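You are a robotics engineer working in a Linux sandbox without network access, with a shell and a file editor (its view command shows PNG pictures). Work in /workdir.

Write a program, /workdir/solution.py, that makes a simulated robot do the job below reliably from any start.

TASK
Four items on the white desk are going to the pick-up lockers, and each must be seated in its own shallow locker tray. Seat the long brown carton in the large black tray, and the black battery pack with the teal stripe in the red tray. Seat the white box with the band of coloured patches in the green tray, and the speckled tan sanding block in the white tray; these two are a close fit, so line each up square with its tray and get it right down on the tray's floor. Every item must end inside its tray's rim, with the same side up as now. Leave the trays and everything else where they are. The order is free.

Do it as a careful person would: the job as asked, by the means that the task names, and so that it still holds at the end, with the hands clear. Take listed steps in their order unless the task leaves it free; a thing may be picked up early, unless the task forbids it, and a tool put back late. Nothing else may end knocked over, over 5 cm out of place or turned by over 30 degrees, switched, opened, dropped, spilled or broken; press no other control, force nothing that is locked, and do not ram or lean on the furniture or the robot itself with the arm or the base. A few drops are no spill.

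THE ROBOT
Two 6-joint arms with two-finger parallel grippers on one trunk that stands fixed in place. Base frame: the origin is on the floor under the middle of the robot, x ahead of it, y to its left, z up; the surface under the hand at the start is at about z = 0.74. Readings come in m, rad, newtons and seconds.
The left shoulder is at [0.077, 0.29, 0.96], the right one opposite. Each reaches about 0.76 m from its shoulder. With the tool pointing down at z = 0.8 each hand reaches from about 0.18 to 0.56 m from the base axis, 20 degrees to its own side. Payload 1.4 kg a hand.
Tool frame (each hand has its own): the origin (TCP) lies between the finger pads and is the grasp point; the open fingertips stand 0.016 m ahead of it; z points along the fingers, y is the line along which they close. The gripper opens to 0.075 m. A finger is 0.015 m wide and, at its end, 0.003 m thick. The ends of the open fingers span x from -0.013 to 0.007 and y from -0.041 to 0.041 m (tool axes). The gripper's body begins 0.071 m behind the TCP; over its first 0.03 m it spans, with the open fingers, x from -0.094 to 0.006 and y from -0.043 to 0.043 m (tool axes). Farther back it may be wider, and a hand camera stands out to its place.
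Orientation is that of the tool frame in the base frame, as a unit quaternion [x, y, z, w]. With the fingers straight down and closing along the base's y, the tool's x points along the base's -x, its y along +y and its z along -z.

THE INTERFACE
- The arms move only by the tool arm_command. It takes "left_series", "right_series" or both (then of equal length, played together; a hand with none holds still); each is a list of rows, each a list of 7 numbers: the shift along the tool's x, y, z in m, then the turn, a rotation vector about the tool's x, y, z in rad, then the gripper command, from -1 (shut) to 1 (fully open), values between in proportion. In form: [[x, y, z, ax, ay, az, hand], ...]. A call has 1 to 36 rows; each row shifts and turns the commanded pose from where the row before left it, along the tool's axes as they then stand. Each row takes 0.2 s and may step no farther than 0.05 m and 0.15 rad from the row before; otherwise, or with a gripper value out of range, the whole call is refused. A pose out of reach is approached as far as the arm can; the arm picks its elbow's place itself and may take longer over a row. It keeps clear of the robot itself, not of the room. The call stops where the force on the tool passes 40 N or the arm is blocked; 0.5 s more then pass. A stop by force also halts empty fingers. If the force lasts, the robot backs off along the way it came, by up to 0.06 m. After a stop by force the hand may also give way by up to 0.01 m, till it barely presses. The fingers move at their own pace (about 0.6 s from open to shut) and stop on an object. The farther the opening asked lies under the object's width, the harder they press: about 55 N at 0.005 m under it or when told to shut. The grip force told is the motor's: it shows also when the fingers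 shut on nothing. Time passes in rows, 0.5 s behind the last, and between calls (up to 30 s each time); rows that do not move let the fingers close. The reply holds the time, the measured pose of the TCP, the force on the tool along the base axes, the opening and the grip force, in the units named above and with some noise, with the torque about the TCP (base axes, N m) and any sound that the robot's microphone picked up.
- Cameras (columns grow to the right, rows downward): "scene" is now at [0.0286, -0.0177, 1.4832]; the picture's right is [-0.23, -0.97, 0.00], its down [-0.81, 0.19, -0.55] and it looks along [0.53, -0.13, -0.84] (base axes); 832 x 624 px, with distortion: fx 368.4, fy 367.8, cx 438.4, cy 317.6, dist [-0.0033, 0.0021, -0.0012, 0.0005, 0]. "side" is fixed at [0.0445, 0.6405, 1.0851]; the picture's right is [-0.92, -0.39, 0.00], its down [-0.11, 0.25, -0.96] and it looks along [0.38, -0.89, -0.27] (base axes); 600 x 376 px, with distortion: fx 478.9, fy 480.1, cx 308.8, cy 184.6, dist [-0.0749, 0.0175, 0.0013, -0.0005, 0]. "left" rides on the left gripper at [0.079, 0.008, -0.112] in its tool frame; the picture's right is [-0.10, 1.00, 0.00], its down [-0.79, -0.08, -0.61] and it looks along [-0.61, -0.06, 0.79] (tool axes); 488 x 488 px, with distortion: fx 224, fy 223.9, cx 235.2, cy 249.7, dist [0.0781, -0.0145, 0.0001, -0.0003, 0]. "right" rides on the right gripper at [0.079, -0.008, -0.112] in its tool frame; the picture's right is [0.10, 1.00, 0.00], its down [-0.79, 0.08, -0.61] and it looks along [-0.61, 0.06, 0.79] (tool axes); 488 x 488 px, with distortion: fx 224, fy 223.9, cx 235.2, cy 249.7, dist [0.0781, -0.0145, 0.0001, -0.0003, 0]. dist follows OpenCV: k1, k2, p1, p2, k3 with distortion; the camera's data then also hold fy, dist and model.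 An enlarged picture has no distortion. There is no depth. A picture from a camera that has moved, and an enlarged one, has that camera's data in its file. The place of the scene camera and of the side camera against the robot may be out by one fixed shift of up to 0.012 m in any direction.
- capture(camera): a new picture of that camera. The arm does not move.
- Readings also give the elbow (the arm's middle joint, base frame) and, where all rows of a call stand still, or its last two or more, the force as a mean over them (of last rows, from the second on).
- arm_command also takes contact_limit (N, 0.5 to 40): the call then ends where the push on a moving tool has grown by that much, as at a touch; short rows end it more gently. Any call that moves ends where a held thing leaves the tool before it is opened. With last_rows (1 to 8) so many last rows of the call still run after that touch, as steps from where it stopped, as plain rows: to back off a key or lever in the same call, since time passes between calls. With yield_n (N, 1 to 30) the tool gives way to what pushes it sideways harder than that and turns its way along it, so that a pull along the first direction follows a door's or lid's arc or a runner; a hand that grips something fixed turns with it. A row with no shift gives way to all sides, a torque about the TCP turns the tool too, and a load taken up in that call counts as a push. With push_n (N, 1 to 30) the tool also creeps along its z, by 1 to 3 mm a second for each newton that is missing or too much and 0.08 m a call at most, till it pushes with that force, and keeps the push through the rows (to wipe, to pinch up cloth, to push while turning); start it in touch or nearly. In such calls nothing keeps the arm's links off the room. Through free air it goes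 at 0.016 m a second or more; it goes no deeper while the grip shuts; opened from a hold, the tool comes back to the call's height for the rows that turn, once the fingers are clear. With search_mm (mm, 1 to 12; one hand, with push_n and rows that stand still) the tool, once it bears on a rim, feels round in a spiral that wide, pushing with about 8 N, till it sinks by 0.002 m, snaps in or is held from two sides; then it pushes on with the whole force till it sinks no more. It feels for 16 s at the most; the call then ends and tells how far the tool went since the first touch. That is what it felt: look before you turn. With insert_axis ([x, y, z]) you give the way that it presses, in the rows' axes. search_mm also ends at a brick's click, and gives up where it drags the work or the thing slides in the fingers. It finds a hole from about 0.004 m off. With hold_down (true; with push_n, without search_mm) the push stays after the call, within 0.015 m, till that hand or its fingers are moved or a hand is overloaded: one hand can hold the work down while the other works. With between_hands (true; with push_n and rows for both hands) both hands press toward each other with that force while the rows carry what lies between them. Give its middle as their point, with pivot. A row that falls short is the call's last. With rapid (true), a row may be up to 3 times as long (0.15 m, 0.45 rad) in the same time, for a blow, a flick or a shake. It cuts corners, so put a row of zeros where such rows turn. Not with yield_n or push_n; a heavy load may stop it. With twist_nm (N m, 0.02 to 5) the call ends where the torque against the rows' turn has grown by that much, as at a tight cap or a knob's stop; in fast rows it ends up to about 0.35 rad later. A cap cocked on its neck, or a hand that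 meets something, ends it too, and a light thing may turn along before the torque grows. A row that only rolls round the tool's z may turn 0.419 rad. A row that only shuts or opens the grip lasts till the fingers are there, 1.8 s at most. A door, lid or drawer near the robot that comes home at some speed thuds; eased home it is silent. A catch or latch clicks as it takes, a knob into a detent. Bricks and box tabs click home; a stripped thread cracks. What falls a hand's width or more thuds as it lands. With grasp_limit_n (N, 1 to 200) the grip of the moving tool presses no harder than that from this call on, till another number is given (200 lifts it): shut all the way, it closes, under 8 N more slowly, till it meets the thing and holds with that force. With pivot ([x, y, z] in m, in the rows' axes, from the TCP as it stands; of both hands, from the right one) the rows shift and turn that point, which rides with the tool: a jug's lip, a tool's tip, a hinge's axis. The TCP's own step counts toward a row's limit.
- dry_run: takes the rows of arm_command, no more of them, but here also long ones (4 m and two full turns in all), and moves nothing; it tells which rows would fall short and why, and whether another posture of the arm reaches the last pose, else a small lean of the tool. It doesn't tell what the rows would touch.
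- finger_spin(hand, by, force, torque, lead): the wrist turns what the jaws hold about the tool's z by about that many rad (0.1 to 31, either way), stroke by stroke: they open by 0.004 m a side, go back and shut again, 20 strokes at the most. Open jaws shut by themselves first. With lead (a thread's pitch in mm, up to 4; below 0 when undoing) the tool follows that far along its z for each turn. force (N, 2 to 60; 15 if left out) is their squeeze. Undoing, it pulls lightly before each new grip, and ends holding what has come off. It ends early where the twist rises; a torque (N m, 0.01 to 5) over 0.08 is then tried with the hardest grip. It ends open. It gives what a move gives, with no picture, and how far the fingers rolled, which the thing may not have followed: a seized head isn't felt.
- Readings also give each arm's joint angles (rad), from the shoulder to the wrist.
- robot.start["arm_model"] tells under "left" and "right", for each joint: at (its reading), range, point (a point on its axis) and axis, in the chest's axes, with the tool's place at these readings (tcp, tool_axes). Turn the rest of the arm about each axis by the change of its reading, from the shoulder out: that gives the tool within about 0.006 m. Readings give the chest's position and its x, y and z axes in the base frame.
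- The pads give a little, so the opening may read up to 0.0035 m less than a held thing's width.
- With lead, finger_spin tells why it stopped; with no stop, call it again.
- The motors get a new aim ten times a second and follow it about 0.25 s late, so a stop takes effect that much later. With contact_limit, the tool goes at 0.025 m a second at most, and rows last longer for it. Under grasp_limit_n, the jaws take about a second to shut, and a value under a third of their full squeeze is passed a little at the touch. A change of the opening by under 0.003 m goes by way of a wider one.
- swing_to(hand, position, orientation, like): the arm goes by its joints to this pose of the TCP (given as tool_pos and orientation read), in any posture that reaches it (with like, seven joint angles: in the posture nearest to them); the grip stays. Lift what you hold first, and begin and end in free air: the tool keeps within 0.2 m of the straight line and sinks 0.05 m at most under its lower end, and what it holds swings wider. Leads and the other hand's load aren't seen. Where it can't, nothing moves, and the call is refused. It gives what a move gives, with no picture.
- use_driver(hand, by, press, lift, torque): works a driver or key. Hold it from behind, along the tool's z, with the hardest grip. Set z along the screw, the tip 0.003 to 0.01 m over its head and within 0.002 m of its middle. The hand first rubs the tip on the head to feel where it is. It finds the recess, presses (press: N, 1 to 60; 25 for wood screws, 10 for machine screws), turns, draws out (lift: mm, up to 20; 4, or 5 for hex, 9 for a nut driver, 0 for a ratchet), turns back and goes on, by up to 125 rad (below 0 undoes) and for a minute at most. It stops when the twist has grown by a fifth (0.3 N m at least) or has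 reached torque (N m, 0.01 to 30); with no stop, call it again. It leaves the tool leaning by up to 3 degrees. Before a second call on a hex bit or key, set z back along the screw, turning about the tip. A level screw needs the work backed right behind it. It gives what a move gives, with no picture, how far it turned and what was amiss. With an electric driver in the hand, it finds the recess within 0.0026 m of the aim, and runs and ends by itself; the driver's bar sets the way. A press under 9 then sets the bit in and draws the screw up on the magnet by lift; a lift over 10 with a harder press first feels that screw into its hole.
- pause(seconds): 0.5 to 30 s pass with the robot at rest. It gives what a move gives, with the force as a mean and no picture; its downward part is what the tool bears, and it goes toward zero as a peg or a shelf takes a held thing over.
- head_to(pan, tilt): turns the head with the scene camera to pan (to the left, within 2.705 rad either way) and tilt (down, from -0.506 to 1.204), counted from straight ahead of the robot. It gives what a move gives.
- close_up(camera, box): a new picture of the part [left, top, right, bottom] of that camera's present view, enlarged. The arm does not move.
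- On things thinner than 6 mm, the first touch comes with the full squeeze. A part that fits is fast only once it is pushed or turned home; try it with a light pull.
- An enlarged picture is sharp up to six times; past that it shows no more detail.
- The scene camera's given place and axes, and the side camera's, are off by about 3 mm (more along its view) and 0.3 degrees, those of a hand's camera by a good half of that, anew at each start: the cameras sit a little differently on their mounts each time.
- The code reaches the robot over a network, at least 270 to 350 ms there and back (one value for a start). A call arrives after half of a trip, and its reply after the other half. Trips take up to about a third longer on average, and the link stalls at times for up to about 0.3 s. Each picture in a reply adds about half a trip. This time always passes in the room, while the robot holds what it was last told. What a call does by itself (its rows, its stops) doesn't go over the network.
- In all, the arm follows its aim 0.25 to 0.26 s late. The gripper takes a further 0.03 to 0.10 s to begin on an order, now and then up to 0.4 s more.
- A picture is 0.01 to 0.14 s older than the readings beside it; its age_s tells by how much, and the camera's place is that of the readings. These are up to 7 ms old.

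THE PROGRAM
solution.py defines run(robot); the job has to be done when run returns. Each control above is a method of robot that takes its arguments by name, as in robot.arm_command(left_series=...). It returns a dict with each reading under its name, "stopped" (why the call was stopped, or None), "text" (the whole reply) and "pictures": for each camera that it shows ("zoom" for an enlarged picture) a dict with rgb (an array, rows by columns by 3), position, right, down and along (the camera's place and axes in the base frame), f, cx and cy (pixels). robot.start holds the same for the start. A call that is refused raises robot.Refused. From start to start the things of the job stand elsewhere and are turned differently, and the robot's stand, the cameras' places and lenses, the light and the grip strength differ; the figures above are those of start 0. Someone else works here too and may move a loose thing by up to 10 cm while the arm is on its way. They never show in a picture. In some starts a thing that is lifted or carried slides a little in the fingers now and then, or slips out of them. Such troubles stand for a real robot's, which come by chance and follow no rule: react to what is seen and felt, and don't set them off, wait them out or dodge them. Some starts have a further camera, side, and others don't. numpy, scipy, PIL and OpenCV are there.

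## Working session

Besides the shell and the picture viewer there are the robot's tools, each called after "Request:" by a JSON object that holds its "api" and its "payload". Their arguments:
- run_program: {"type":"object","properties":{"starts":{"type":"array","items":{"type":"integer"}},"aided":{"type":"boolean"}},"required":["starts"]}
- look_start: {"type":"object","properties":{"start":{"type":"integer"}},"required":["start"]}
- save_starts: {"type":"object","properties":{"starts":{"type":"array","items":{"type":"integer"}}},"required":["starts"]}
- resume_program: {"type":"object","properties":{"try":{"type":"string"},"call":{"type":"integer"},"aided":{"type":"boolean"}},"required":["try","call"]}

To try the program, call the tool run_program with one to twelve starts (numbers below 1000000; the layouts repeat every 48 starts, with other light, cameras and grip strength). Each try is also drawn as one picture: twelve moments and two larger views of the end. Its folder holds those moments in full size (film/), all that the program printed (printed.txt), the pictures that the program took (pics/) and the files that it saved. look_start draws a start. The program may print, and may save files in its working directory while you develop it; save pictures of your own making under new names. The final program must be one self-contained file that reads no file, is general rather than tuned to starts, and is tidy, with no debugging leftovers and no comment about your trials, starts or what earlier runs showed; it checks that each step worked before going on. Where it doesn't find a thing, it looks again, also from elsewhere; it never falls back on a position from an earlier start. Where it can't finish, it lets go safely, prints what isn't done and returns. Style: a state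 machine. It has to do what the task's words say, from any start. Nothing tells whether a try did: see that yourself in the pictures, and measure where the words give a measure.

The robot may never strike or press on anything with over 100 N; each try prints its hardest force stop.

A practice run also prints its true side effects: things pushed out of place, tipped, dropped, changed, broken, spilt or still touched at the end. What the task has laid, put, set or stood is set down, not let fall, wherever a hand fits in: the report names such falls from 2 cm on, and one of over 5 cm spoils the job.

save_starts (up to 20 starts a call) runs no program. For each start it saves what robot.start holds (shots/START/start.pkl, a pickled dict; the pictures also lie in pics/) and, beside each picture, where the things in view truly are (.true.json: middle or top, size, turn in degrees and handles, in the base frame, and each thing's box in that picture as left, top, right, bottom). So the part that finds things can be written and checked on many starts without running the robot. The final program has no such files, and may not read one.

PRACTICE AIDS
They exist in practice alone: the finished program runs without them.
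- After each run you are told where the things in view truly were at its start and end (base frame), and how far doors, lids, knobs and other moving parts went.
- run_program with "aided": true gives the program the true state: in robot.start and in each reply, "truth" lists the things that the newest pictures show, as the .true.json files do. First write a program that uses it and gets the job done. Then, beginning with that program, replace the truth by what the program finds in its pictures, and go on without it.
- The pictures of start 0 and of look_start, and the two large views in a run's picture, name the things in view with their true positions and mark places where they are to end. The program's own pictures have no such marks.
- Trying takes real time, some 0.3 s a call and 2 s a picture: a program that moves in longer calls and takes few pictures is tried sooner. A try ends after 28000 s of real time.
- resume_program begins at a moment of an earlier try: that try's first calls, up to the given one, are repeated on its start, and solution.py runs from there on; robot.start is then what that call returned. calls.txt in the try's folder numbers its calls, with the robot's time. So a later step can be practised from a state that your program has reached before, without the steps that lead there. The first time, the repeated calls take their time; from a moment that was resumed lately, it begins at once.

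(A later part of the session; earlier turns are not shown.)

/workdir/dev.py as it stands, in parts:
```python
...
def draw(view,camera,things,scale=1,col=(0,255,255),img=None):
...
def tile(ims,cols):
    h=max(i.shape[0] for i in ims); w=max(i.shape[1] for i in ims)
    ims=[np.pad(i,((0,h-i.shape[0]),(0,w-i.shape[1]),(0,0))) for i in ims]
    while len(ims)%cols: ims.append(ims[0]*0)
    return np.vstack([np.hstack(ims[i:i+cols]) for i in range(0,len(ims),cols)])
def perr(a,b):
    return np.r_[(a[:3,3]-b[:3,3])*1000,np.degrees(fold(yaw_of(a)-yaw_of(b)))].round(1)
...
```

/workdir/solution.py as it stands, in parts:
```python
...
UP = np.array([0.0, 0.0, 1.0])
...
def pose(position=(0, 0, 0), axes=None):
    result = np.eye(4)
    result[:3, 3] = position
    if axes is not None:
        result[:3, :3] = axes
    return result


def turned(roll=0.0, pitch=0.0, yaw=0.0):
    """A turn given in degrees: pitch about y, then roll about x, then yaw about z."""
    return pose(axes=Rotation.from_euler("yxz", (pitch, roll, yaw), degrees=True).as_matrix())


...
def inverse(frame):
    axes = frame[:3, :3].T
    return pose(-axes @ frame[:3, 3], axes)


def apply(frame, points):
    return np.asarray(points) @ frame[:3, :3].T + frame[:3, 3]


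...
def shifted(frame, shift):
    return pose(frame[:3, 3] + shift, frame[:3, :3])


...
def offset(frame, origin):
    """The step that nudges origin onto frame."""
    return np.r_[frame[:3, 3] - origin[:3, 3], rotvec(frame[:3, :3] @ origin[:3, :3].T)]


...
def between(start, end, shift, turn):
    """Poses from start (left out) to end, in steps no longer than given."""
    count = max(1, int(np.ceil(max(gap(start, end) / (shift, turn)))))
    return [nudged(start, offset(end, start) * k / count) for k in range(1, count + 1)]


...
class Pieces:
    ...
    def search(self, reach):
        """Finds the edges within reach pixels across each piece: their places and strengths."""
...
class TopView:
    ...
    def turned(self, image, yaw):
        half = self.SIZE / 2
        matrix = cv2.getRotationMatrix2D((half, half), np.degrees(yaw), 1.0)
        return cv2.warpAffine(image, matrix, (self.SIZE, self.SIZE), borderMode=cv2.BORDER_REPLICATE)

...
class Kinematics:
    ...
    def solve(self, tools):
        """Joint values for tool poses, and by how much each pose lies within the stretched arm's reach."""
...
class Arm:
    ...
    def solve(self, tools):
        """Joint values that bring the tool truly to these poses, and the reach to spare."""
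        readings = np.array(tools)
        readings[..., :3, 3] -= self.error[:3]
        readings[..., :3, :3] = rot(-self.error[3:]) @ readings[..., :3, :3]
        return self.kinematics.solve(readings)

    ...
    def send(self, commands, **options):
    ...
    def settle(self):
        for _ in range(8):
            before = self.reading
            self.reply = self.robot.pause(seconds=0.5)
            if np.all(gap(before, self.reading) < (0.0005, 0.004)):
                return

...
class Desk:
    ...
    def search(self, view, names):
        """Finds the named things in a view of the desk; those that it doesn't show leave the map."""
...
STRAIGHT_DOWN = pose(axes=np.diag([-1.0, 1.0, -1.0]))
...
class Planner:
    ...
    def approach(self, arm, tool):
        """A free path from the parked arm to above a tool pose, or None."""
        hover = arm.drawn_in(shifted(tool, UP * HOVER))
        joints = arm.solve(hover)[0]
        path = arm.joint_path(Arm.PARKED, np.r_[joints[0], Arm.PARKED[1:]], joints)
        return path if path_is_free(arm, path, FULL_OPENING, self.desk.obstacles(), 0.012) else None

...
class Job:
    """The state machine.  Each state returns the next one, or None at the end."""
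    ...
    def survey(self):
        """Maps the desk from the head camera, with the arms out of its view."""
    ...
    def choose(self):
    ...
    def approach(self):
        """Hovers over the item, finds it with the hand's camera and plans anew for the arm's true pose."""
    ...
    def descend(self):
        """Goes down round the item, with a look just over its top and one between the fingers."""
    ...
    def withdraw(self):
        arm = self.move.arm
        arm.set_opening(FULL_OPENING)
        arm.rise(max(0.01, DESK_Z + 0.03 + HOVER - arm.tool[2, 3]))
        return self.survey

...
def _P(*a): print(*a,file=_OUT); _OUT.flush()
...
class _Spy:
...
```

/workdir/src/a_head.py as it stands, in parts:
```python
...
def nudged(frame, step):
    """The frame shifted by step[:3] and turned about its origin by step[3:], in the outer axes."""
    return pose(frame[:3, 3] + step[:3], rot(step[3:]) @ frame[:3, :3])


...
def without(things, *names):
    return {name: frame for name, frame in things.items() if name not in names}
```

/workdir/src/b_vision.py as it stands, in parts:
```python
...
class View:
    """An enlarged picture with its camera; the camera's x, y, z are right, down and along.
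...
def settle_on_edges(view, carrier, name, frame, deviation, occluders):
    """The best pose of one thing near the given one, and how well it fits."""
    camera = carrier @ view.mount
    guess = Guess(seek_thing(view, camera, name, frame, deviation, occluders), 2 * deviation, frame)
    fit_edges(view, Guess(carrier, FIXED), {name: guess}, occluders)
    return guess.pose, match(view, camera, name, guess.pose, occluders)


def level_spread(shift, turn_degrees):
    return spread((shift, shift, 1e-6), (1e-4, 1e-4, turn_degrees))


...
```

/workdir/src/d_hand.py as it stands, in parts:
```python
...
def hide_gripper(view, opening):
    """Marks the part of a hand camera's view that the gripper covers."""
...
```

```bash
cd /workdir && sed -n '166,182p;236,252p;298,346p;370,396p' runs/006_start0/out.txt | cut -c1-215
```

```text
      lag [-5.9  0.8 -7.2] F [-2.3, 1.2, 5.5] w 0.061 hold [-0.2  1.6 32. ] d [ 0. -0. -0.]mm [ 0.1 -0.  -0. ]d | in tray [ 1.  -2.1  6.9] yaw -0.0 h [2.3 2.1 3.6 3.4] true-mine [ 1.2 -0.9 -0.9]
[283 t=444] align sanding block
   look#48 q=0.61 err [-3.8 14.6 -3.3]mm [ 3.3  4.1 -1.1]d gray:0.57/61 caon:0.79/13 whay:0.32/48
      lag [-3.2 -2.2  4.1] F [0.3, -0.5, -3.2] w 0.061 hold [-0.8  1.4 32.2] d [-0.6 -0.2  0.3]mm [ 0.5 -0.  -0.3]d | in tray [ 0.7  0.1 19.1] yaw 0.1 h [15.1 15.1 15.  15. ] true-mine [ 0.3 -1.1 -1.1]
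   look#49 q=0.60 err [-3.6 14.4 -3.4]mm [ 3.2  4.2 -1.1]d gray:0.57/71 caon:0.70/15 whay:0.48/39
      lag [-4.2 -2.   4.3] F [0.5, -1.2, -3.0] w 0.061 hold [-0.7  1.3 31.9] d [ 0.2 -0.1 -0.4]mm [-0.1 -0.2  0.1]d | in tray [ 1.  -0.3 27.5] yaw -0.1 h [23.8 23.8 23.1 23.2] true-mine [-0.1 -0.6 -1.5]
[289 t=450] tuck_in sanding block
   look#50 q=0.63 err [-2.4 16.2 -5.5]mm [ 3.5  3.6 -0.8]d gray:0.57/60 caon:0.80/17 whay:0.69/44
      lag [-7.1  1.9 -4.3] F [-0.7, 1.4, 2.0] w 0.061 hold [-0.4  1.5 31.7] d [ 0.3  0.2 -0.2]mm [ 0.1 -0.2  0. ]d | in tray [ 6.7  2.3 13.4] yaw 0.4 h [ 1.6  1.8 17.  17.2] true-mine [ 0.4 -0.3 -1.2]
   KEY 299 left hand out of reach, approached as far as the arm can row 1 (row 1: the arm would meet the robot's body; short by 0.007 m and 0.017 rad)
[299 t=464] recover sanding block
[300 t=466] put_back sanding block
[302 t=470] align sanding block
   look#51 q=0.70 err [-6.6 11.  -4.4]mm [ 1.7  4.2 -0.4]d reay:0.66/38 bary:0.85/14 whox:0.79/32
      lag [ 3.9 -0.5  1.8] F [-5.1, 2.0, 0.3] w 0.061 hold [-0.7  1.6 32.1] d [-0.3  0.1  0.4]mm [-0.5  0.6 -0.4]d
   look#52 q=0.67 err [-7.2 11.4 -4. ]mm [ 1.5  4.3 -0.4]d reay:0.44/13 bary:0.81/22 whox:0.82/21
      lag [3.2 2.6 0.4] F [-0.4, -0.3, 1.2] w 0.061 hold [-0.5  1.6 34.9] d [ 0.2 -0.1  2.8]mm [0.9 1.3 0.6]d
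   plan carton right lean 10 along 0 z 33 skew 0 spare 142 cost 3.5 
[391 t=601] approach carton
   look#69 q=0.64 err [-7.6 -1.8  0.7]mm [ 1.2 -1.2 -0.8]d gray:0.66/51 reay:0.65/36 blay:0.51/81 caon:0.77/81 sack:0.59/40 whox:0.73/38
      lag [ 2.9 -1.  -8.7] F [-3.3, -2.6, 0.8] w 0.075
   plan carton right lean 10 along 0 z 33 skew 0 spare 139 cost 3.5 
[395 t=615] descend carton
   look#70 q=0.62 err [-7.  -1.8  0.1]mm [ 1.1 -1.2 -0.9]d gray:0.67/42 reay:0.60/20 blay:0.44/52 caon:0.76/81 sack:0.56/20 whox:0.74/14
      lag [ -3.   -3.6 -11.6] F [0.8, 1.3, 0.2] w 0.075
   look#71 q=0.59 err [-6.8 -2.2  0. ]mm [ 0.9 -1.4 -1. ]d gray:0.57/35 blay:0.35/16 caon:0.73/50
      lag [ -4.8  -4.6 -11.4] F [-0.1, 0.1, 1.8] w 0.075
[407 t=631] grasp carton
   KEY 408 heard crack
   width 0.0497 48.8
[409 t=634] withdraw carton
[411 t=638] survey 
   search#72 gray:0.62 reay:0.63 blay:0.44 caon:0.54 bary:0.78 sack:0.64 whay:0.67 whox:0.77
   seated [] unseen [] hard set()
[489 t=779] grasp battery
   width 0.0568 54.9
[491 t=782] lift battery
   look#84 q=0.69 err [-6.9 -3.8 -0.6]mm [ 1.2 -0.1 -0.2]d sack:0.81/15 whox:0.88/9
      lag [ 4.8  4.  11.6] F [6.7, 4.2, -3.5] w 0.0567 hold [-3.  -1.4 33.3] d [-1.  -1.4  0.3]mm [-0.8 -1.   1.1]d
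[495 t=786] carry battery
[501 t=799] align battery
   look#85 q=0.56 err [-8.9 -2.5  2.5]mm [ 1.2 -1.8  0.2]d reay:0.60/65
      lag [14.2 -0.3 19.6] F [4.1, 0.9, -4.5] w 0.0557 hold [-2.5  0.4 34.5] d [0.5 1.8 1.2]mm [ 0.7 -1.4 -1.1]d | in tray [ 2.8  6.6 69.6] yaw 2.0 h [65.1 65.6 65.5 66.1] true-mine [1.6 0.2 0.4]
   look#86 q=0.53 err [-6.5 -2.7  3.3]mm [ 1.3 -1.4  0.2]d reay:0.57/65
      lag [10.3 -1.1  5.4] F [-0.2, -0.3, -1.0] w 0.0557 hold [-2.9  0.6 34.7] d [-0.4  0.2  0.2]mm [-0.1 -0.4  0.3]d | in tray [ 3.3  0.1 28.7] yaw 3.6 h [25.2 25.2 24.2 24.1] true-mine [-1.4 -0.5  1.3]
   look#87 q=0.53 err [-6.5 -4.2  2.7]mm [ 1.2 -1.2  0.2]d reay:0.58/57
      lag [16.9  1.9 22.1] F [-0.2, -0.1, -4.6] w 0.0557 hold [-2.8  0.6 34.6] d [ 0.1  0.1 -0.1]mm [0.1 0.3 0.2]d | in tray [-0.  -2.4 25.5] yaw 3.8 h [21.8 21.4 21.6 21.3] true-mine [-1.3 -0.2  1.5]
   look#88 q=0.51 err [-6.3 -4.4  2.7]mm [ 1.1 -1.1  0.1]d reay:0.55/62
      lag [15.7  2.7 22. ] F [1.5, -0.1, -4.5] w 0.0557 hold [-2.8  0.7 34.5] d [ 0.1  0.1 -0. ]mm [-0.   0.1  0.2]d | in tray [ 1.5 -0.5 28.1] yaw 3.4 h [23.9 23.9 24.4 24.4] true-mine [-1.1 -0.5  0.9]
[525 t=826] lower battery
   look#89 q=0.46 err [-6.6 -4.4  3.1]mm [ 1.  -0.9 -0. ]d reay:0.50/62
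      lag [12.8  2.1  8.8] F [-2.0, -0.4, -0.5] w 0.0557 hold [-2.6  0.3 34.7] d [ 0.2 -0.5  0.2]mm [ 0.1 -0.2 -0.9]d | in tray [ 3.3  2.1 15.9] yaw 4.3 h [11.4 11.6 12.2 12.4] true-mine [-0.5 -0.1  1.1]
   look#90 q=0.46 err [-6.6 -4.4  3.1]mm [ 1.1 -0.9  0. ]d reay:0.49/62
      lag [12.5  2.   7.9] F [-1.8, -0.1, -0.9] w 0.0557 hold [-3.3  0.4 35.5] d [-0.7  0.1  0.8]mm [-0.  -1.7  0.3]d | in tray [ 3.1  2.2 11.1] yaw 4.2 h [7.6 7.9 6.2 6.5] true-mine [-1.  -0.3  1.9]
   look#91 q=0.43 err [-6.6 -4.2  3.2]mm [ 1.  -1.1  0.1]d reay:0.48/66
      lag [12.9  2.   8.1] F [-1.7, 0.0, -0.7] w 0.0557 hold [-10.3   2.2  31.8] d [-7.   1.8 -3.7]mm [-0.5  5.3 -0.4]d | in tray [12.8  1.7 10.3] yaw 4.8 h [2.9 3.6 9.  9.7] true-mine [-8.3  0.6 -2.3]
[535 t=840] align battery
   look#92 q=0.48 err [-6.4 -4.4  3. ]mm [ 1.2 -1.   0.1]d reay:0.50/62
      lag [14.8  2.  19.3] F [0.4, -0.2, -5.3] w 0.0557 hold [-2.5  0.5 34.2] d [ 7.8 -1.7  2.4]mm [ 0.3 -2.8  0.5]d | in tray [ 1.5  1.5 20.8] yaw 4.4 h [16.  16.3 17.2 17.5] true-mine [-1.5 -0.4  1.2]
   look#93 q=0.51 err [-6.5 -4.   2.6]mm [ 1.2 -1.   0.1]d reay:0.56/61
      lag [17.2  2.1 22.2] F [1.2, 0.8, -5.6] w 0.0557 hold [-2.8  0.7 34.4] d [-0.3  0.1  0.3]mm [-0.1 -0.5  0.3]d | in tray [-0.8  0.2 26.3] yaw 4.0 h [22.7 22.7 21.8 21.8] true-mine [-1.7  0.2  0.7]
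[543 t=849] lower battery
   look#94 q=0.48 err [-6.4 -4.3  3.2]mm [ 1.2 -1.1  0. ]d reay:0.48/65
      lag [12.3  0.1  9.2] F [-1.2, -0.9, -0.4] w 0.0557 hold [-2.7  0.2 34.9] d [ 0.1 -0.5  0.4]mm [ 0.2 -0.7 -0.9]d | in tray [ 4.8  3.9 15.7] yaw 4.7 h [11.2 11.6 11.8 12.2] true-mine [-1.4 -0.6  1.3]
   look#95 q=0.45 err [-6.7 -4.1  3.2]mm [ 1.1 -1.1  0.1]d reay:0.48/65
      lag [12.5  0.   8.5] F [-1.3, -0.5, 0.1] w 0.0557 hold [-3.3  0.3 35.6] d [-0.6  0.2  0.8]mm [ 0.  -1.6  0.5]d | in tray [ 4.3  4.1 10.4] yaw 4.4 h [7.1 7.3 5.4 5.7] true-mine [-0.7 -0.6  2.6]
   look#96 q=0.45 err [-6.5 -3.8  3.3]mm [ 1.1 -1.   0.2]d reay:0.48/67
      lag [12.3  0.3  8.5] F [-1.2, 0.1, -1.0] w 0.0557 hold [-9.5  1.7 32.2] d [-6.2  1.4 -3.5]mm [-0.6  4.8 -0.7]d | in tray [13.   4.   9.6] yaw 5.3 h [2.7 3.6 7.6 8.4] true-mine [-8.3 -0.4 -1.5]
[553 t=862] align battery
   look#97 q=0.48 err [-6.5 -4.3  2.8]mm [ 1.2 -1.1  0. ]d reay:0.51/66
      lag [13.   0.4 18. ] F [2.1, -0.1, -5.7] w 0.0557 hold [-2.8  0.7 34.4] d [ 6.8 -0.9  2.2]mm [ 0.2 -2.4  1. ]d | in tray [ 4.7  3.4 22.1] yaw 3.8 h [17.1 17.7 18.5 19.1] true-mine [-1.  -0.   0.9]
   look#98 q=0.53 err [-6.2 -4.2  2.9]mm [ 1.3 -1.1  0.1]d reay:0.57/64
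      lag [12.  -0.1 17.2] F [2.1, 0.6, -4.3] w 0.0557 hold [-2.8  0.7 34.7] d [-0.1 -0.   0.3]mm [ 0.2 -0.5  0.2]d | in tray [ 0.8  1.1 28.1] yaw 3.7 h [24.2 24.4 23.9 24.1] true-mine [-1.2 -0.1  0.9]
[559 t=868] lower battery
   look#99 q=0.46 err [-6.5 -4.   3.1]mm [ 1.1 -1.  -0. ]d reay:0.50/59
      lag [10.8 -0.2  6.1] F [0.0, -0.3, -0.9] w 0.0557 hold [-2.7  0.5 34.7] d [ 0.1 -0.2  0. ]mm [ 0.2 -0.  -0.3]d | in tray [ 1.1  0.8 13.9] yaw 3.9 h [10.   9.7 10.1  9.7] true-mine [-1.4 -0.   1.1]
   look#100 q=0.44 err [-7.1 -3.9  3.4]mm [ 1.1 -1.   0.1]d reay:0.49/61
      lag [11.1 -0.4  6.1] F [0.2, 0.6, -1.0] w 0.0557 hold [-4.3  1.1 34.6] d [-1.6  0.6 -0.1]mm [-1.  -0.6  0.5]d | in tray [2.  0.8 8.8] yaw 3.5 h [4.8 5.4 4.1 4.7] true-mine [-2.5  0.4  1.2]
   look#101 q=0.47 err [-6.8 -4.5  3.2]mm [ 1.1 -1.2  0.3]d reay:0.51/59
      lag [10.8 -0.8  5.3] F [-0.9, 0.1, 0.5] w 0.0557 hold [-6.5  1.1 33. ] d [-2.2 -0.1 -1.7]mm [ 0.1 -8.2  0.2]d | in tray [-0.2  1.1  5.7] yaw 3.9 h [ 7.3  7.9 -4.5 -3.9] true-mine [-3.8 -0.1  0.6]
[568 t=880] release battery
[571 t=885] inspect battery
   look#102 q=0.64 err [-7.3 -3.8  4.2]mm [ 1.2 -1.3 -0.2]d bary:0.71/45
      lag [0.6 1.  1.1] F [2.6, 3.1, -2.4] w 0.058 hold [-10.    0.6  34.2] d [ 0.1 -0.1  0.1]mm [ 0.1 -0.3  0. ]d | in tray [ 3.7  5.9 37.8] yaw 0.2 h [33.  33.7 34.  34.6] true-mine [-2.5  0.3  1.7]
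   look#109 q=0.62 err [-8.6 -0.7 -0.8]mm [ 1.2 -1.  -0.8]d gray:0.67/44 reay:0.69/14 caon:0.55/48 bary:0.62/15 whay:0.66/81
      lag [ 1.3  1.9 -4.8] F [-1.7, -2.0, 0.8] w 0.058 hold [-10.2   0.5  34.3] d [-0.2 -0.1  0.1]mm [-0.2  0.1 -0.2]d | in tray [-1.4  0.2 28.8] yaw -0.2 h [25.  25.  24.7 24.7] true-mine [-1.7 -0.2  0.7]
[623 t=965] lower white box
   look#110 q=0.63 err [-9.3  0.  -0.9]mm [ 1.  -1.1 -0.8]d gray:0.69/46 caon:0.62/30 sack:0.70/9 whay:0.62/72
      lag [-1.  -1.9 -7. ] F [0.5, 1.0, 0.6] w 0.058 hold [-10.4   0.4  34.3] d [-0.2 -0.1 -0. ]mm [-0.6 -0.1 -0.4]d | in tray [2.  4.4 4.8] yaw 0.1 h [0.1 0.9 0.7 1.5] true-mine [-1.9 -1.1  0.7]
[626 t=970] release white box
[629 t=975] inspect white box
   look#111 q=0.63 err [-8.2 -0.2 -1.3]mm [ 1.2 -1.  -1. ]d gray:0.55/64 reay:0.77/22 blay:0.56/11 caon:0.51/73 bary:0.69/15 sack:0.67/42 whay:0.71/106 whox:0.79/62
      lag [ 0.6  1.  -0.5] F [1.0, 0.1, -1.7] w 0.075 | in tray [-0.4  4.   4.2] yaw 0.3 h [-0.3 -0.1  0.5  0.7] true-mine [ 0.6 -0.9 -0.7]
[632 t=978] survey 
   search#112 reay:0.57 blay:0.39 caon:0.52 bary:0.66 sack:0.69 whay:0.66 whox:0.81
   search#113 reay:0.54 blay:0.38 caon:0.48 bary:0.62 sack:0.66 whay:0.60 whox:0.71
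   search#114 reay:0.56 blay:0.41 caon:0.47 bary:0.64 sack:0.61 whay:0.61 whox:0.71
   seated ['battery'] unseen ['green tray'] hard set()
[640 t=993] search_by_hand white box
   look#115 q=0.69 err [-4.3 12.9 -5.5]mm [ 2.6  3.7 -0.4]d reay:0.72/67 caon:0.74/43 bary:0.67/69 sack:0.68/62
      lag [ 0.8 -0.9  1.3] F [-0.7, 1.5, -1.0] w 0.075
   search#116 reay:0.70 blay:0.00 caon:0.74 bary:0.67 sack:0.67 whay:0.00 whox:0.00
   look#117 q=0.53 err [-8.6 -3.3 -0.7]mm [ 1.4 -2.2 -0.9]d reay:0.59/87 blay:0.36/65 caon:0.50/50 bary:0.62/69 sack:0.62/31
      lag [ 4.7  0.7 -6.7] F [-1.8, -0.2, -0.2] w 0.075
   search#118 reay:0.59 blay:0.33 caon:0.50 bary:0.59 sack:0.64 whay:0.00 whox:0.00
[653 t=1028] choose 
   plan sanding block left lean 15 along 0 z 32 skew 0 spare 77 cost 2.6 
[653 t=1028] approach sanding block
   look#119 q=0.63 err [-4.3 10.9 -2.1]mm [ 1.9  5.1 -0.2]d reay:0.71/27 bary:0.67/14 sack:0.64/55
      lag [ 2.9 -3.   0.4] F [-4.5, 3.4, -0.5] w 0.075
```

```bash
cd /workdir && cat > exp2.py <<'EOF'

np.set_printoptions(precision=2, suppress=True, linewidth=200)
def run(robot):
    robot=_Spy(robot); job=Job(robot); job.ORDER=('carton',); job.survey()
    shown=False
    for arm in job.arms:
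        sg=1 if arm.side=='left' else -1
        for y,lean,yaw,z in [(y,l,yw,0.785) for y in (-0.1,0.0,0.1,0.2,0.28) for l,yw in((0,0),(20,0),(40,0),(20,-35),(20,35))] if sg==1 else [(0,20,0,.785),(0.1,20,0,.785),(0.1,20,0,.85),(0.1,20,0,.92)]:
            T=lambda x: shifted(turned(pitch=-lean,yaw=sg*yaw)@STRAIGHT_DOWN,(x,sg*y,z))
            xs=np.arange(0.40,0.22,-0.006); last=arm.command; rows=[]
            for p in [shifted(T(.40),UP*.05)]+[T(x) for x in xs]:
                rows.append([float(v) for v in(*offset(inverse(last)@p,pose()),1)]); last=p
            r=robot._r.dry_run(**{arm.side+'_series':rows})
            if not shown: _P({k:v for k,v in r.items() if k!='truth'}); shown=True
            import re
            m=re.search(r'row (\d+): the arm would meet[^;]*',r['text'])
            if m:
                p=T(xs[int(m.group(1))-2]); _P(arm.side,y,lean,yaw,z,'x',round(p[0,3],3),'cam',apply(p,[0.088,0,-0.123])*100,'wrist',apply(p,[-0.044,0,-0.166])*100,m.group(0)[-22:])
            else: _P(arm.side,y,lean,yaw,'free?',r['text'][:120].replace('\n',' '))
    job.choose(); job.approach(); 
    while job.descend().__name__!='grasp': job.withdraw(); job.survey(); job.choose(); job.approach()
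    arm=job.move.arm
    arm.grip=-1.0
    for f in (8,12,16,20,24,28,32,36,40,45):
        arm.send([arm.command],grasp_limit_n=f); a=(arm.opening,arm.reply[arm.side+'_grip_force']); arm.settle(); _P('limit',f,a,arm.opening,arm.reply[arm.side+'_grip_force'])
        if f==12:
            K=arm.kinematics
            for d in ((0,0,25),(0,0,10),(0,0,-3),(0,0,-3),(0,0,-3),(0,0,3),(0,0,3),(0,0,3),(3,0,0),(3,0,0),(3,0,0),(-3,0,0),(-3,0,0),(-3,0,0),(0,3,0),(0,3,0),(0,3,0),(0,-3,0),(0,-3,0),(0,-3,0),(0,0,-30)):
                q0=K.solve(arm.reading)[0]; c0=K.solve(arm.command)[0]; p0=arm.reading
                arm.send(between(arm.command,shifted(arm.command,np.array(d)/1000),0.005,1)); arm.settle()
                _P(d,'got',offset(arm.reading,p0)[:3]*1000,'dcmd',np.degrees(K.solve(arm.command)[0]-c0),'dq',np.degrees(K.solve(arm.reading)[0]-q0),'lag',np.degrees(K.solve(arm.command)[0]-K.solve(arm.reading)[0]))
EOF
cat src/[a-z]_*.py exp2.py > solution.py
```

```text
(no output)
```

Request:
{"api": "run_program", "payload": {"starts": [6], "aided": true}}

```text
start 6: the program ran to its end; ended at 136 s after 119 calls; force stops 0; side effects: carton is still touched; picture: runs/007_start6/film.png
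truly, at the start (base frame, m): small carton middle [0.383, -0.13, 0.766], turned 171.0 degrees; scrap tray top [0.451, -0.256, 0.744], turned -175.0 degrees; box of colour swatches middle [0.46, -0.005, 0.762], turned 0.0 degrees; pass tray top [0.32, -0.005, 0.744], turned 0.0 degrees; sanding block middle [0.479, 0.102, 0.755], turned -81.0 degrees; bearing tray top [0.32, 0.095, 0.744], turned 0.0 degrees; battery pack middle [0.583, 0.067, 0.765], turned 88.0 degrees; reject tray top [0.601, -0.071, 0.744], turned -162.0 degrees; bearing tray middle [0.32, 0.095, 0.748], turned 0.0 degrees; scrap tray middle [0.451, -0.256, 0.75], turned -175.0 degrees; pass tray middle [0.32, -0.005, 0.748], turned 0.0 degrees; printed feather ornament middle [0.417, 0.277, 0.804], turned -30.0 degrees; reject tray middle [0.601, -0.071, 0.748], turned -162.0 degrees; computer mouse middle [0.465, 0.35, 0.763], turned -65.0 degrees; hair spray can cap middle [0.435, 0.45, 0.963], turned -82.0 degrees; hair spray can middle [0.435, 0.45, 0.855], turned -82.0 degrees
truly, at the end (base frame, m): small carton middle [0.382, -0.131, 0.769], turned 171.0 degrees; scrap tray top [0.451, -0.256, 0.744], turned -175.0 degrees; box of colour swatches middle [0.46, -0.005, 0.762], turned 0.0 degrees; pass tray top [0.32, -0.005, 0.744], turned 0.0 degrees; sanding block middle [0.479, 0.102, 0.755], turned -81.0 degrees; bearing tray top [0.32, 0.095, 0.744], turned 0.0 degrees; battery pack middle [0.583, 0.067, 0.765], turned 88.0 degrees; reject tray top [0.601, -0.071, 0.744], turned -162.0 degrees; pass tray middle [0.32, -0.005, 0.748], turned 0.0 degrees; scrap tray middle [0.451, -0.256, 0.75], turned -175.0 degrees; reject tray middle [0.601, -0.071, 0.748], turned -162.0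 degrees; bearing tray middle [0.32, 0.095, 0.748], turned 0.0 degrees; hair spray can cap middle [0.435, 0.45, 0.963], turned -82.0 degrees; printed feather ornament middle [0.417, 0.277, 0.804], turned -30.0 degrees; hair spray can middle [0.435, 0.45, 0.855], turned -82.0 degrees; computer mouse middle [0.465, 0.35, 0.763], turned -65.0 degrees
truly, parts that move: left tent flap turns from 0 (shut) to 88 (open) degrees: 0 at the start, 0 to 0 on the way, 0 at the end
```

```bash
cd /workdir && grep -v "look#\|  lag \[\|search#" runs/007_start6/out.txt | cut -c1-400
```

```text
[0 t=0] survey 
   seated [] unseen [] hard set()
{'stopped': None, 'text': 'left hand would fall short: row 1, 2, 3, 4, 5, 6 (row 1: joint 4 at its end (1 is at the shoulder); short by 0.031 m and 0.052 rad; another posture of the arm reaches the last pose)', 'left hand would fall short': 'row 1, 2, 3, 4, 5, 6 (row 1: joint 4 at its end (1 is at the shoulder); short by 0.031 m and 0.052 rad; another posture of the arm reaches the last pose)', 'p
left -0.1 0 0 free? left hand would fall short: row 1, 2, 3, 4, 5, 6 (row 1: joint 4 at its end (1 is at the shoulder); short by 0.031 m and
left -0.1 20 0 0.785 x 0.286 cam [ 16.12 -10.    87.05] wrist [ 27.06 -10.    95.6 ]  meet the robot's body
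left -0.1 40 0 0.785 x 0.316 cam [ 16.95 -10.    82.27] wrist [ 24.3  -10.    94.04]  meet the robot's body
left -0.1 20 -35 0.785 x 0.262 cam [15.98 -2.84 87.05] wrist [24.94 -9.12 95.6 ]  meet the robot's body
left -0.1 20 35 0.785 x 0.268 cam [ 16.58 -17.16  87.05] wrist [ 25.54 -10.88  95.6 ]  meet the robot's body
left 0.0 0 0 free? every row is in reach
left 0.0 20 0 0.785 x 0.28 cam [15.52  0.   87.05] wrist [26.46  0.   95.6 ]  meet the robot's body
left 0.0 40 0 0.785 x 0.316 cam [16.95  0.   82.27] wrist [24.3   0.   94.04]  meet the robot's body
left 0.0 20 -35 0.785 x 0.262 cam [15.98  7.16 87.05] wrist [24.94  0.88 95.6 ]  meet the robot's body
left 0.0 20 35 0.785 x 0.268 cam [16.58 -7.16 87.05] wrist [25.54 -0.88 95.6 ]  meet the robot's body
left 0.1 0 0 free? every row is in reach
left 0.1 20 0 0.785 x 0.28 cam [15.52 10.   87.05] wrist [26.46 10.   95.6 ]  meet the robot's body
left 0.1 40 0 0.785 x 0.316 cam [16.95 10.   82.27] wrist [24.3  10.   94.04]  meet the robot's body
left 0.1 20 -35 0.785 x 0.262 cam [15.98 17.16 87.05] wrist [24.94 10.88 95.6 ]  meet the robot's body
left 0.1 20 35 0.785 x 0.268 cam [16.58  2.84 87.05] wrist [25.54  9.12 95.6 ]  meet the robot's body
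left 0.2 0 0 free? every row is in reach
left 0.2 20 0 0.785 x 0.28 cam [15.52 20.   87.05] wrist [26.46 20.   95.6 ]  meet the robot's body
left 0.2 40 0 0.785 x 0.316 cam [16.95 20.   82.27] wrist [24.3  20.   94.04]  meet the robot's body
left 0.2 20 -35 0.785 x 0.262 cam [15.98 27.16 87.05] wrist [24.94 20.88 95.6 ]  meet the robot's body
left 0.2 20 35 0.785 x 0.268 cam [16.58 12.84 87.05] wrist [25.54 19.12 95.6 ]  meet the robot's body
left 0.28 0 0 free? every row is in reach
left 0.28 20 0 0.785 x 0.28 cam [15.52 28.   87.05] wrist [26.46 28.   95.6 ]  meet the robot's body
left 0.28 40 0 0.785 x 0.316 cam [16.95 28.   82.27] wrist [24.3  28.   94.04]  meet the robot's body
left 0.28 20 -35 0.785 x 0.262 cam [15.98 35.16 87.05] wrist [24.94 28.88 95.6 ]  meet the robot's body
left 0.28 20 35 0.785 x 0.268 cam [16.58 20.84 87.05] wrist [25.54 27.12 95.6 ]  meet the robot's body
right 0 20 0 0.785 x 0.28 cam [15.52  0.   87.05] wrist [26.46  0.   95.6 ]  meet the robot's body
right 0.1 20 0 0.785 x 0.28 cam [ 15.52 -10.    87.05] wrist [ 26.46 -10.    95.6 ]  meet the robot's body
right 0.1 20 0 free? every row is in reach
right 0.1 20 0 free? every row is in reach
[5 t=12] choose 
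   plan carton right lean 10 along 0 z 33 skew 0 spare 163 cost 1.7 
[5 t=12] approach carton
   plan carton right lean 10 along 0 z 33 skew 0 spare 170 cost 1.6 
[9 t=34] descend carton
limit 8 (0.0576, 8.3) 0.0576 7.9
limit 12 (0.0576, 7.4) 0.0576 8.2
(0, 0, 25) got [-5.8 -3.2 14. ] dcmd [ 0.   -3.31 -1.43  4.74  0.    0.  ] dq [-0.05 -1.66 -1.16  4.66  0.05 -0.06] lag [-0.06 -0.95 -0.63  0.23 -0.03  0.02]
(0, 0, 10) got [0.5 0.4 9.9] dcmd [ 0.   -1.22 -0.72  1.94  0.    0.  ] dq [ 0.04 -1.02 -1.04  2.22 -0.04 -0.06] lag [-0.11 -1.15 -0.31 -0.04  0.01  0.08]
(0, 0, -3) got [0.7 0.7 0. ] dcmd [ 0.    0.36  0.23 -0.59  0.    0.  ] dq [ 0.05 -0.03  0.05 -0.26 -0.03  0.15] lag [-0.16 -0.76 -0.13 -0.37  0.04 -0.06]
(0, 0, -3) got [1.4 0.6 0. ] dcmd [ 0.    0.37  0.22 -0.58  0.    0.  ] dq [ 0.02 -0.   -0.01 -0.35 -0.08 -0.01] lag [-0.18 -0.39  0.09 -0.61  0.12 -0.06]
(0, 0, -3) got [ 2.   0.9 -0.4] dcmd [ 0.    0.37  0.21 -0.58  0.    0.  ] dq [-0.09 -0.05  0.19 -0.79  0.16  0.  ] lag [-0.08  0.03  0.11 -0.4  -0.04 -0.06]
(0, 0, 3) got [-0.6 -0.5  0.1] dcmd [ 0.   -0.37 -0.21  0.58  0.    0.  ] dq [-0.01 -0.03  0.02  0.17 -0.04 -0.  ] lag [-0.08 -0.32 -0.12  0.01  0.   -0.06]
(0, 0, 3) got [-1.  -0.2  0.2] dcmd [ 0.   -0.37 -0.22  0.58  0.    0.  ] dq [ 0.08  0.04 -0.13  0.4  -0.08 -0.02] lag [-0.16 -0.72 -0.21  0.19  0.09 -0.04]
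(0, 0, 3) got [-2.2 -1.6  0.2] dcmd [ 0.   -0.36 -0.23  0.59  0.    0.  ] dq [-0.11 -0.03  0.01  0.63  0.12 -0.08] lag [-0.05 -1.05 -0.45  0.15 -0.03  0.03]
(3, 0, 0) got [3.5 1.5 2.8] dcmd [-0.21  0.48 -0.79  0.28  0.03 -0.21] dq [-0.03 -0.06 -0.68  0.23 -0.04  0.05] lag [-0.23 -0.51 -0.56  0.2   0.04 -0.22]
(3, 0, 0) got [3.  0.8 2. ] dcmd [-0.2   0.48 -0.8   0.29  0.03 -0.2 ] dq [-0.09  0.1  -0.72  0.34 -0.01 -0.1 ] lag [-0.34 -0.13 -0.64  0.15  0.08 -0.33]
(3, 0, 0) got [4.7 0.4 3. ] dcmd [-0.2   0.49 -0.8   0.29  0.03 -0.2 ] dq [-0.25  0.04 -0.88  0.29  0.   -0.28] lag [-0.29  0.32 -0.57  0.15  0.11 -0.25]
(-3, 0, 0) got [-0.4  0.6  0.1] dcmd [ 0.2  -0.49  0.8  -0.29 -0.03  0.2 ] dq [ 0.11 -0.02  0.01  0.02 -0.02  0.11] lag [-0.2  -0.14  0.22 -0.17  0.1  -0.16]
(-3, 0, 0) got [-4.7 -1.4 -2.8] dcmd [ 0.2  -0.48  0.8  -0.29 -0.03  0.2 ] dq [0.11 0.06 0.66 0.06 0.05 0.04] lag [-0.11 -0.69  0.36 -0.52  0.02  0.01]
(-3, 0, 0) got [-4.2 -1.3 -2.6] dcmd [ 0.21 -0.48  0.79 -0.28 -0.03  0.21] dq [ 0.13 -0.14  0.95 -0.39 -0.03  0.04] lag [-0.03 -1.02  0.2  -0.41  0.02  0.17]
(0, 3, 0) got [-0.8  1.8 -0.1] dcmd [ 0.4   0.26 -0.43  0.22 -0.06  0.4 ] dq [ 0.3   0.04 -0.04  0.04 -0.04  0.3 ] lag [ 0.07 -0.8  -0.19 -0.23 -0.    0.28]
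(0, 3, 0) got [-0.6  2.7  0.3] dcmd [ 0.4   0.26 -0.44  0.22 -0.06  0.4 ] dq [ 0.36  0.06 -0.18  0.11  0.05  0.36] lag [ 0.11 -0.6  -0.45 -0.12 -0.12  0.31]
(0, 3, 0) got [0.  3.1 0.7] dcmd [ 0.4   0.27 -0.44  0.22 -0.06  0.4 ] dq [ 0.42 -0.01 -0.18 -0.01 -0.08  0.41] lag [ 0.09 -0.32 -0.71  0.12 -0.1   0.3 ]
(0, -3, 0) got [ 0.5 -1.  -0.1] dcmd [-0.4  -0.27  0.44 -0.22  0.06 -0.4 ] dq [-0.18 -0.    0.03 -0.04  0.02 -0.06] lag [-0.13 -0.59 -0.3  -0.06 -0.05 -0.03]
(0, -3, 0) got [ 0.6 -1.2  0.1] dcmd [-0.4  -0.26  0.44 -0.22  0.06 -0.4 ] dq [-0.2  -0.02  0.01 -0.01  0.03 -0.2 ] lag [-0.33 -0.83  0.13 -0.27 -0.02 -0.23]
(0, -3, 0) got [-0.2 -3.4 -0.9] dcmd [-0.4  -0.26  0.43 -0.22  0.06 -0.4 ] dq [-0.43 -0.1   0.42 -0.2   0.01 -0.31] lag [-0.3  -0.99  0.14 -0.28  0.03 -0.32]
(0, 0, -30) got [  3.6   0.5 -21.8] dcmd [ 0.    3.84  1.91 -5.75  0.    0.  ] dq [-0.17  2.51  1.86 -5.57 -0.03 -0.12] lag [-0.14  0.35  0.19 -0.46  0.05 -0.2 ]
limit 16 (0.0572, 13.5) 0.0572 14.3
limit 20 (0.0572, 15.7) 0.0572 15.7
limit 24 (0.0568, 20.2) 0.0568 20.4
limit 28 (0.0566, 25.6) 0.0566 25.5
limit 32 (0.0564, 31.0) 0.0564 30.6
limit 36 (0.0564, 31.3) 0.0564 30.4
limit 40 (0.0564, 30.9) 0.0564 30.9
limit 45 (0.0562, 41.4) 0.0562 41.6
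```

```bash
cd /workdir && cat >> dev.py <<'EOF'
def load(run): return pickle.load(open(glob.glob(f'/workdir/runs/{run}*/log.pkl')[0],'rb'))
def entry_view(e):
    if e['kind']=='search':
        v=View(e['pic'],e['mount']); v.camera=e['camera']; return v,v.camera
    v=View(e['pic'],e['mount']); hide_gripper(v,e['opening'])
    return v,nudged(v.camera@inverse(v.mount),e['error'])@v.mount
def show(L,idx,cols=3,scale=1,gamma=0.75,out='v/a.png',overlay=True):
    ims=[]
    for i in idx:
        v,c=entry_view(L[i]); v.rgb=255*(v.rgb/255)**gamma; im=draw(v,c,L[i]['things'] if overlay else {},scale=scale); cv2.putText(im,str(i),(5,20),0,0.7,(0,0,255),2); ims.append(im)
    cv2.imwrite(out,tile(ims,cols))
EOF
python - <<'EOF'
from dev import *
L=load('006_start0'); e=L[112]; v,c=entry_view(e)
f,m=settle_on_edges(v,c,'green tray',e['before']['green tray'],level_spread(.004,2),without(e['before'],'green tray')); print(m,perr(f,e['before']['green tray']))
show(L,[26,41,44,47,87,91],3)
EOF
```

```text
Match(edges=0.5303450559263057, colour=0.22742833197116852, count=89.87248322147651) [-0.2 -1.   0.  -0.2]
```

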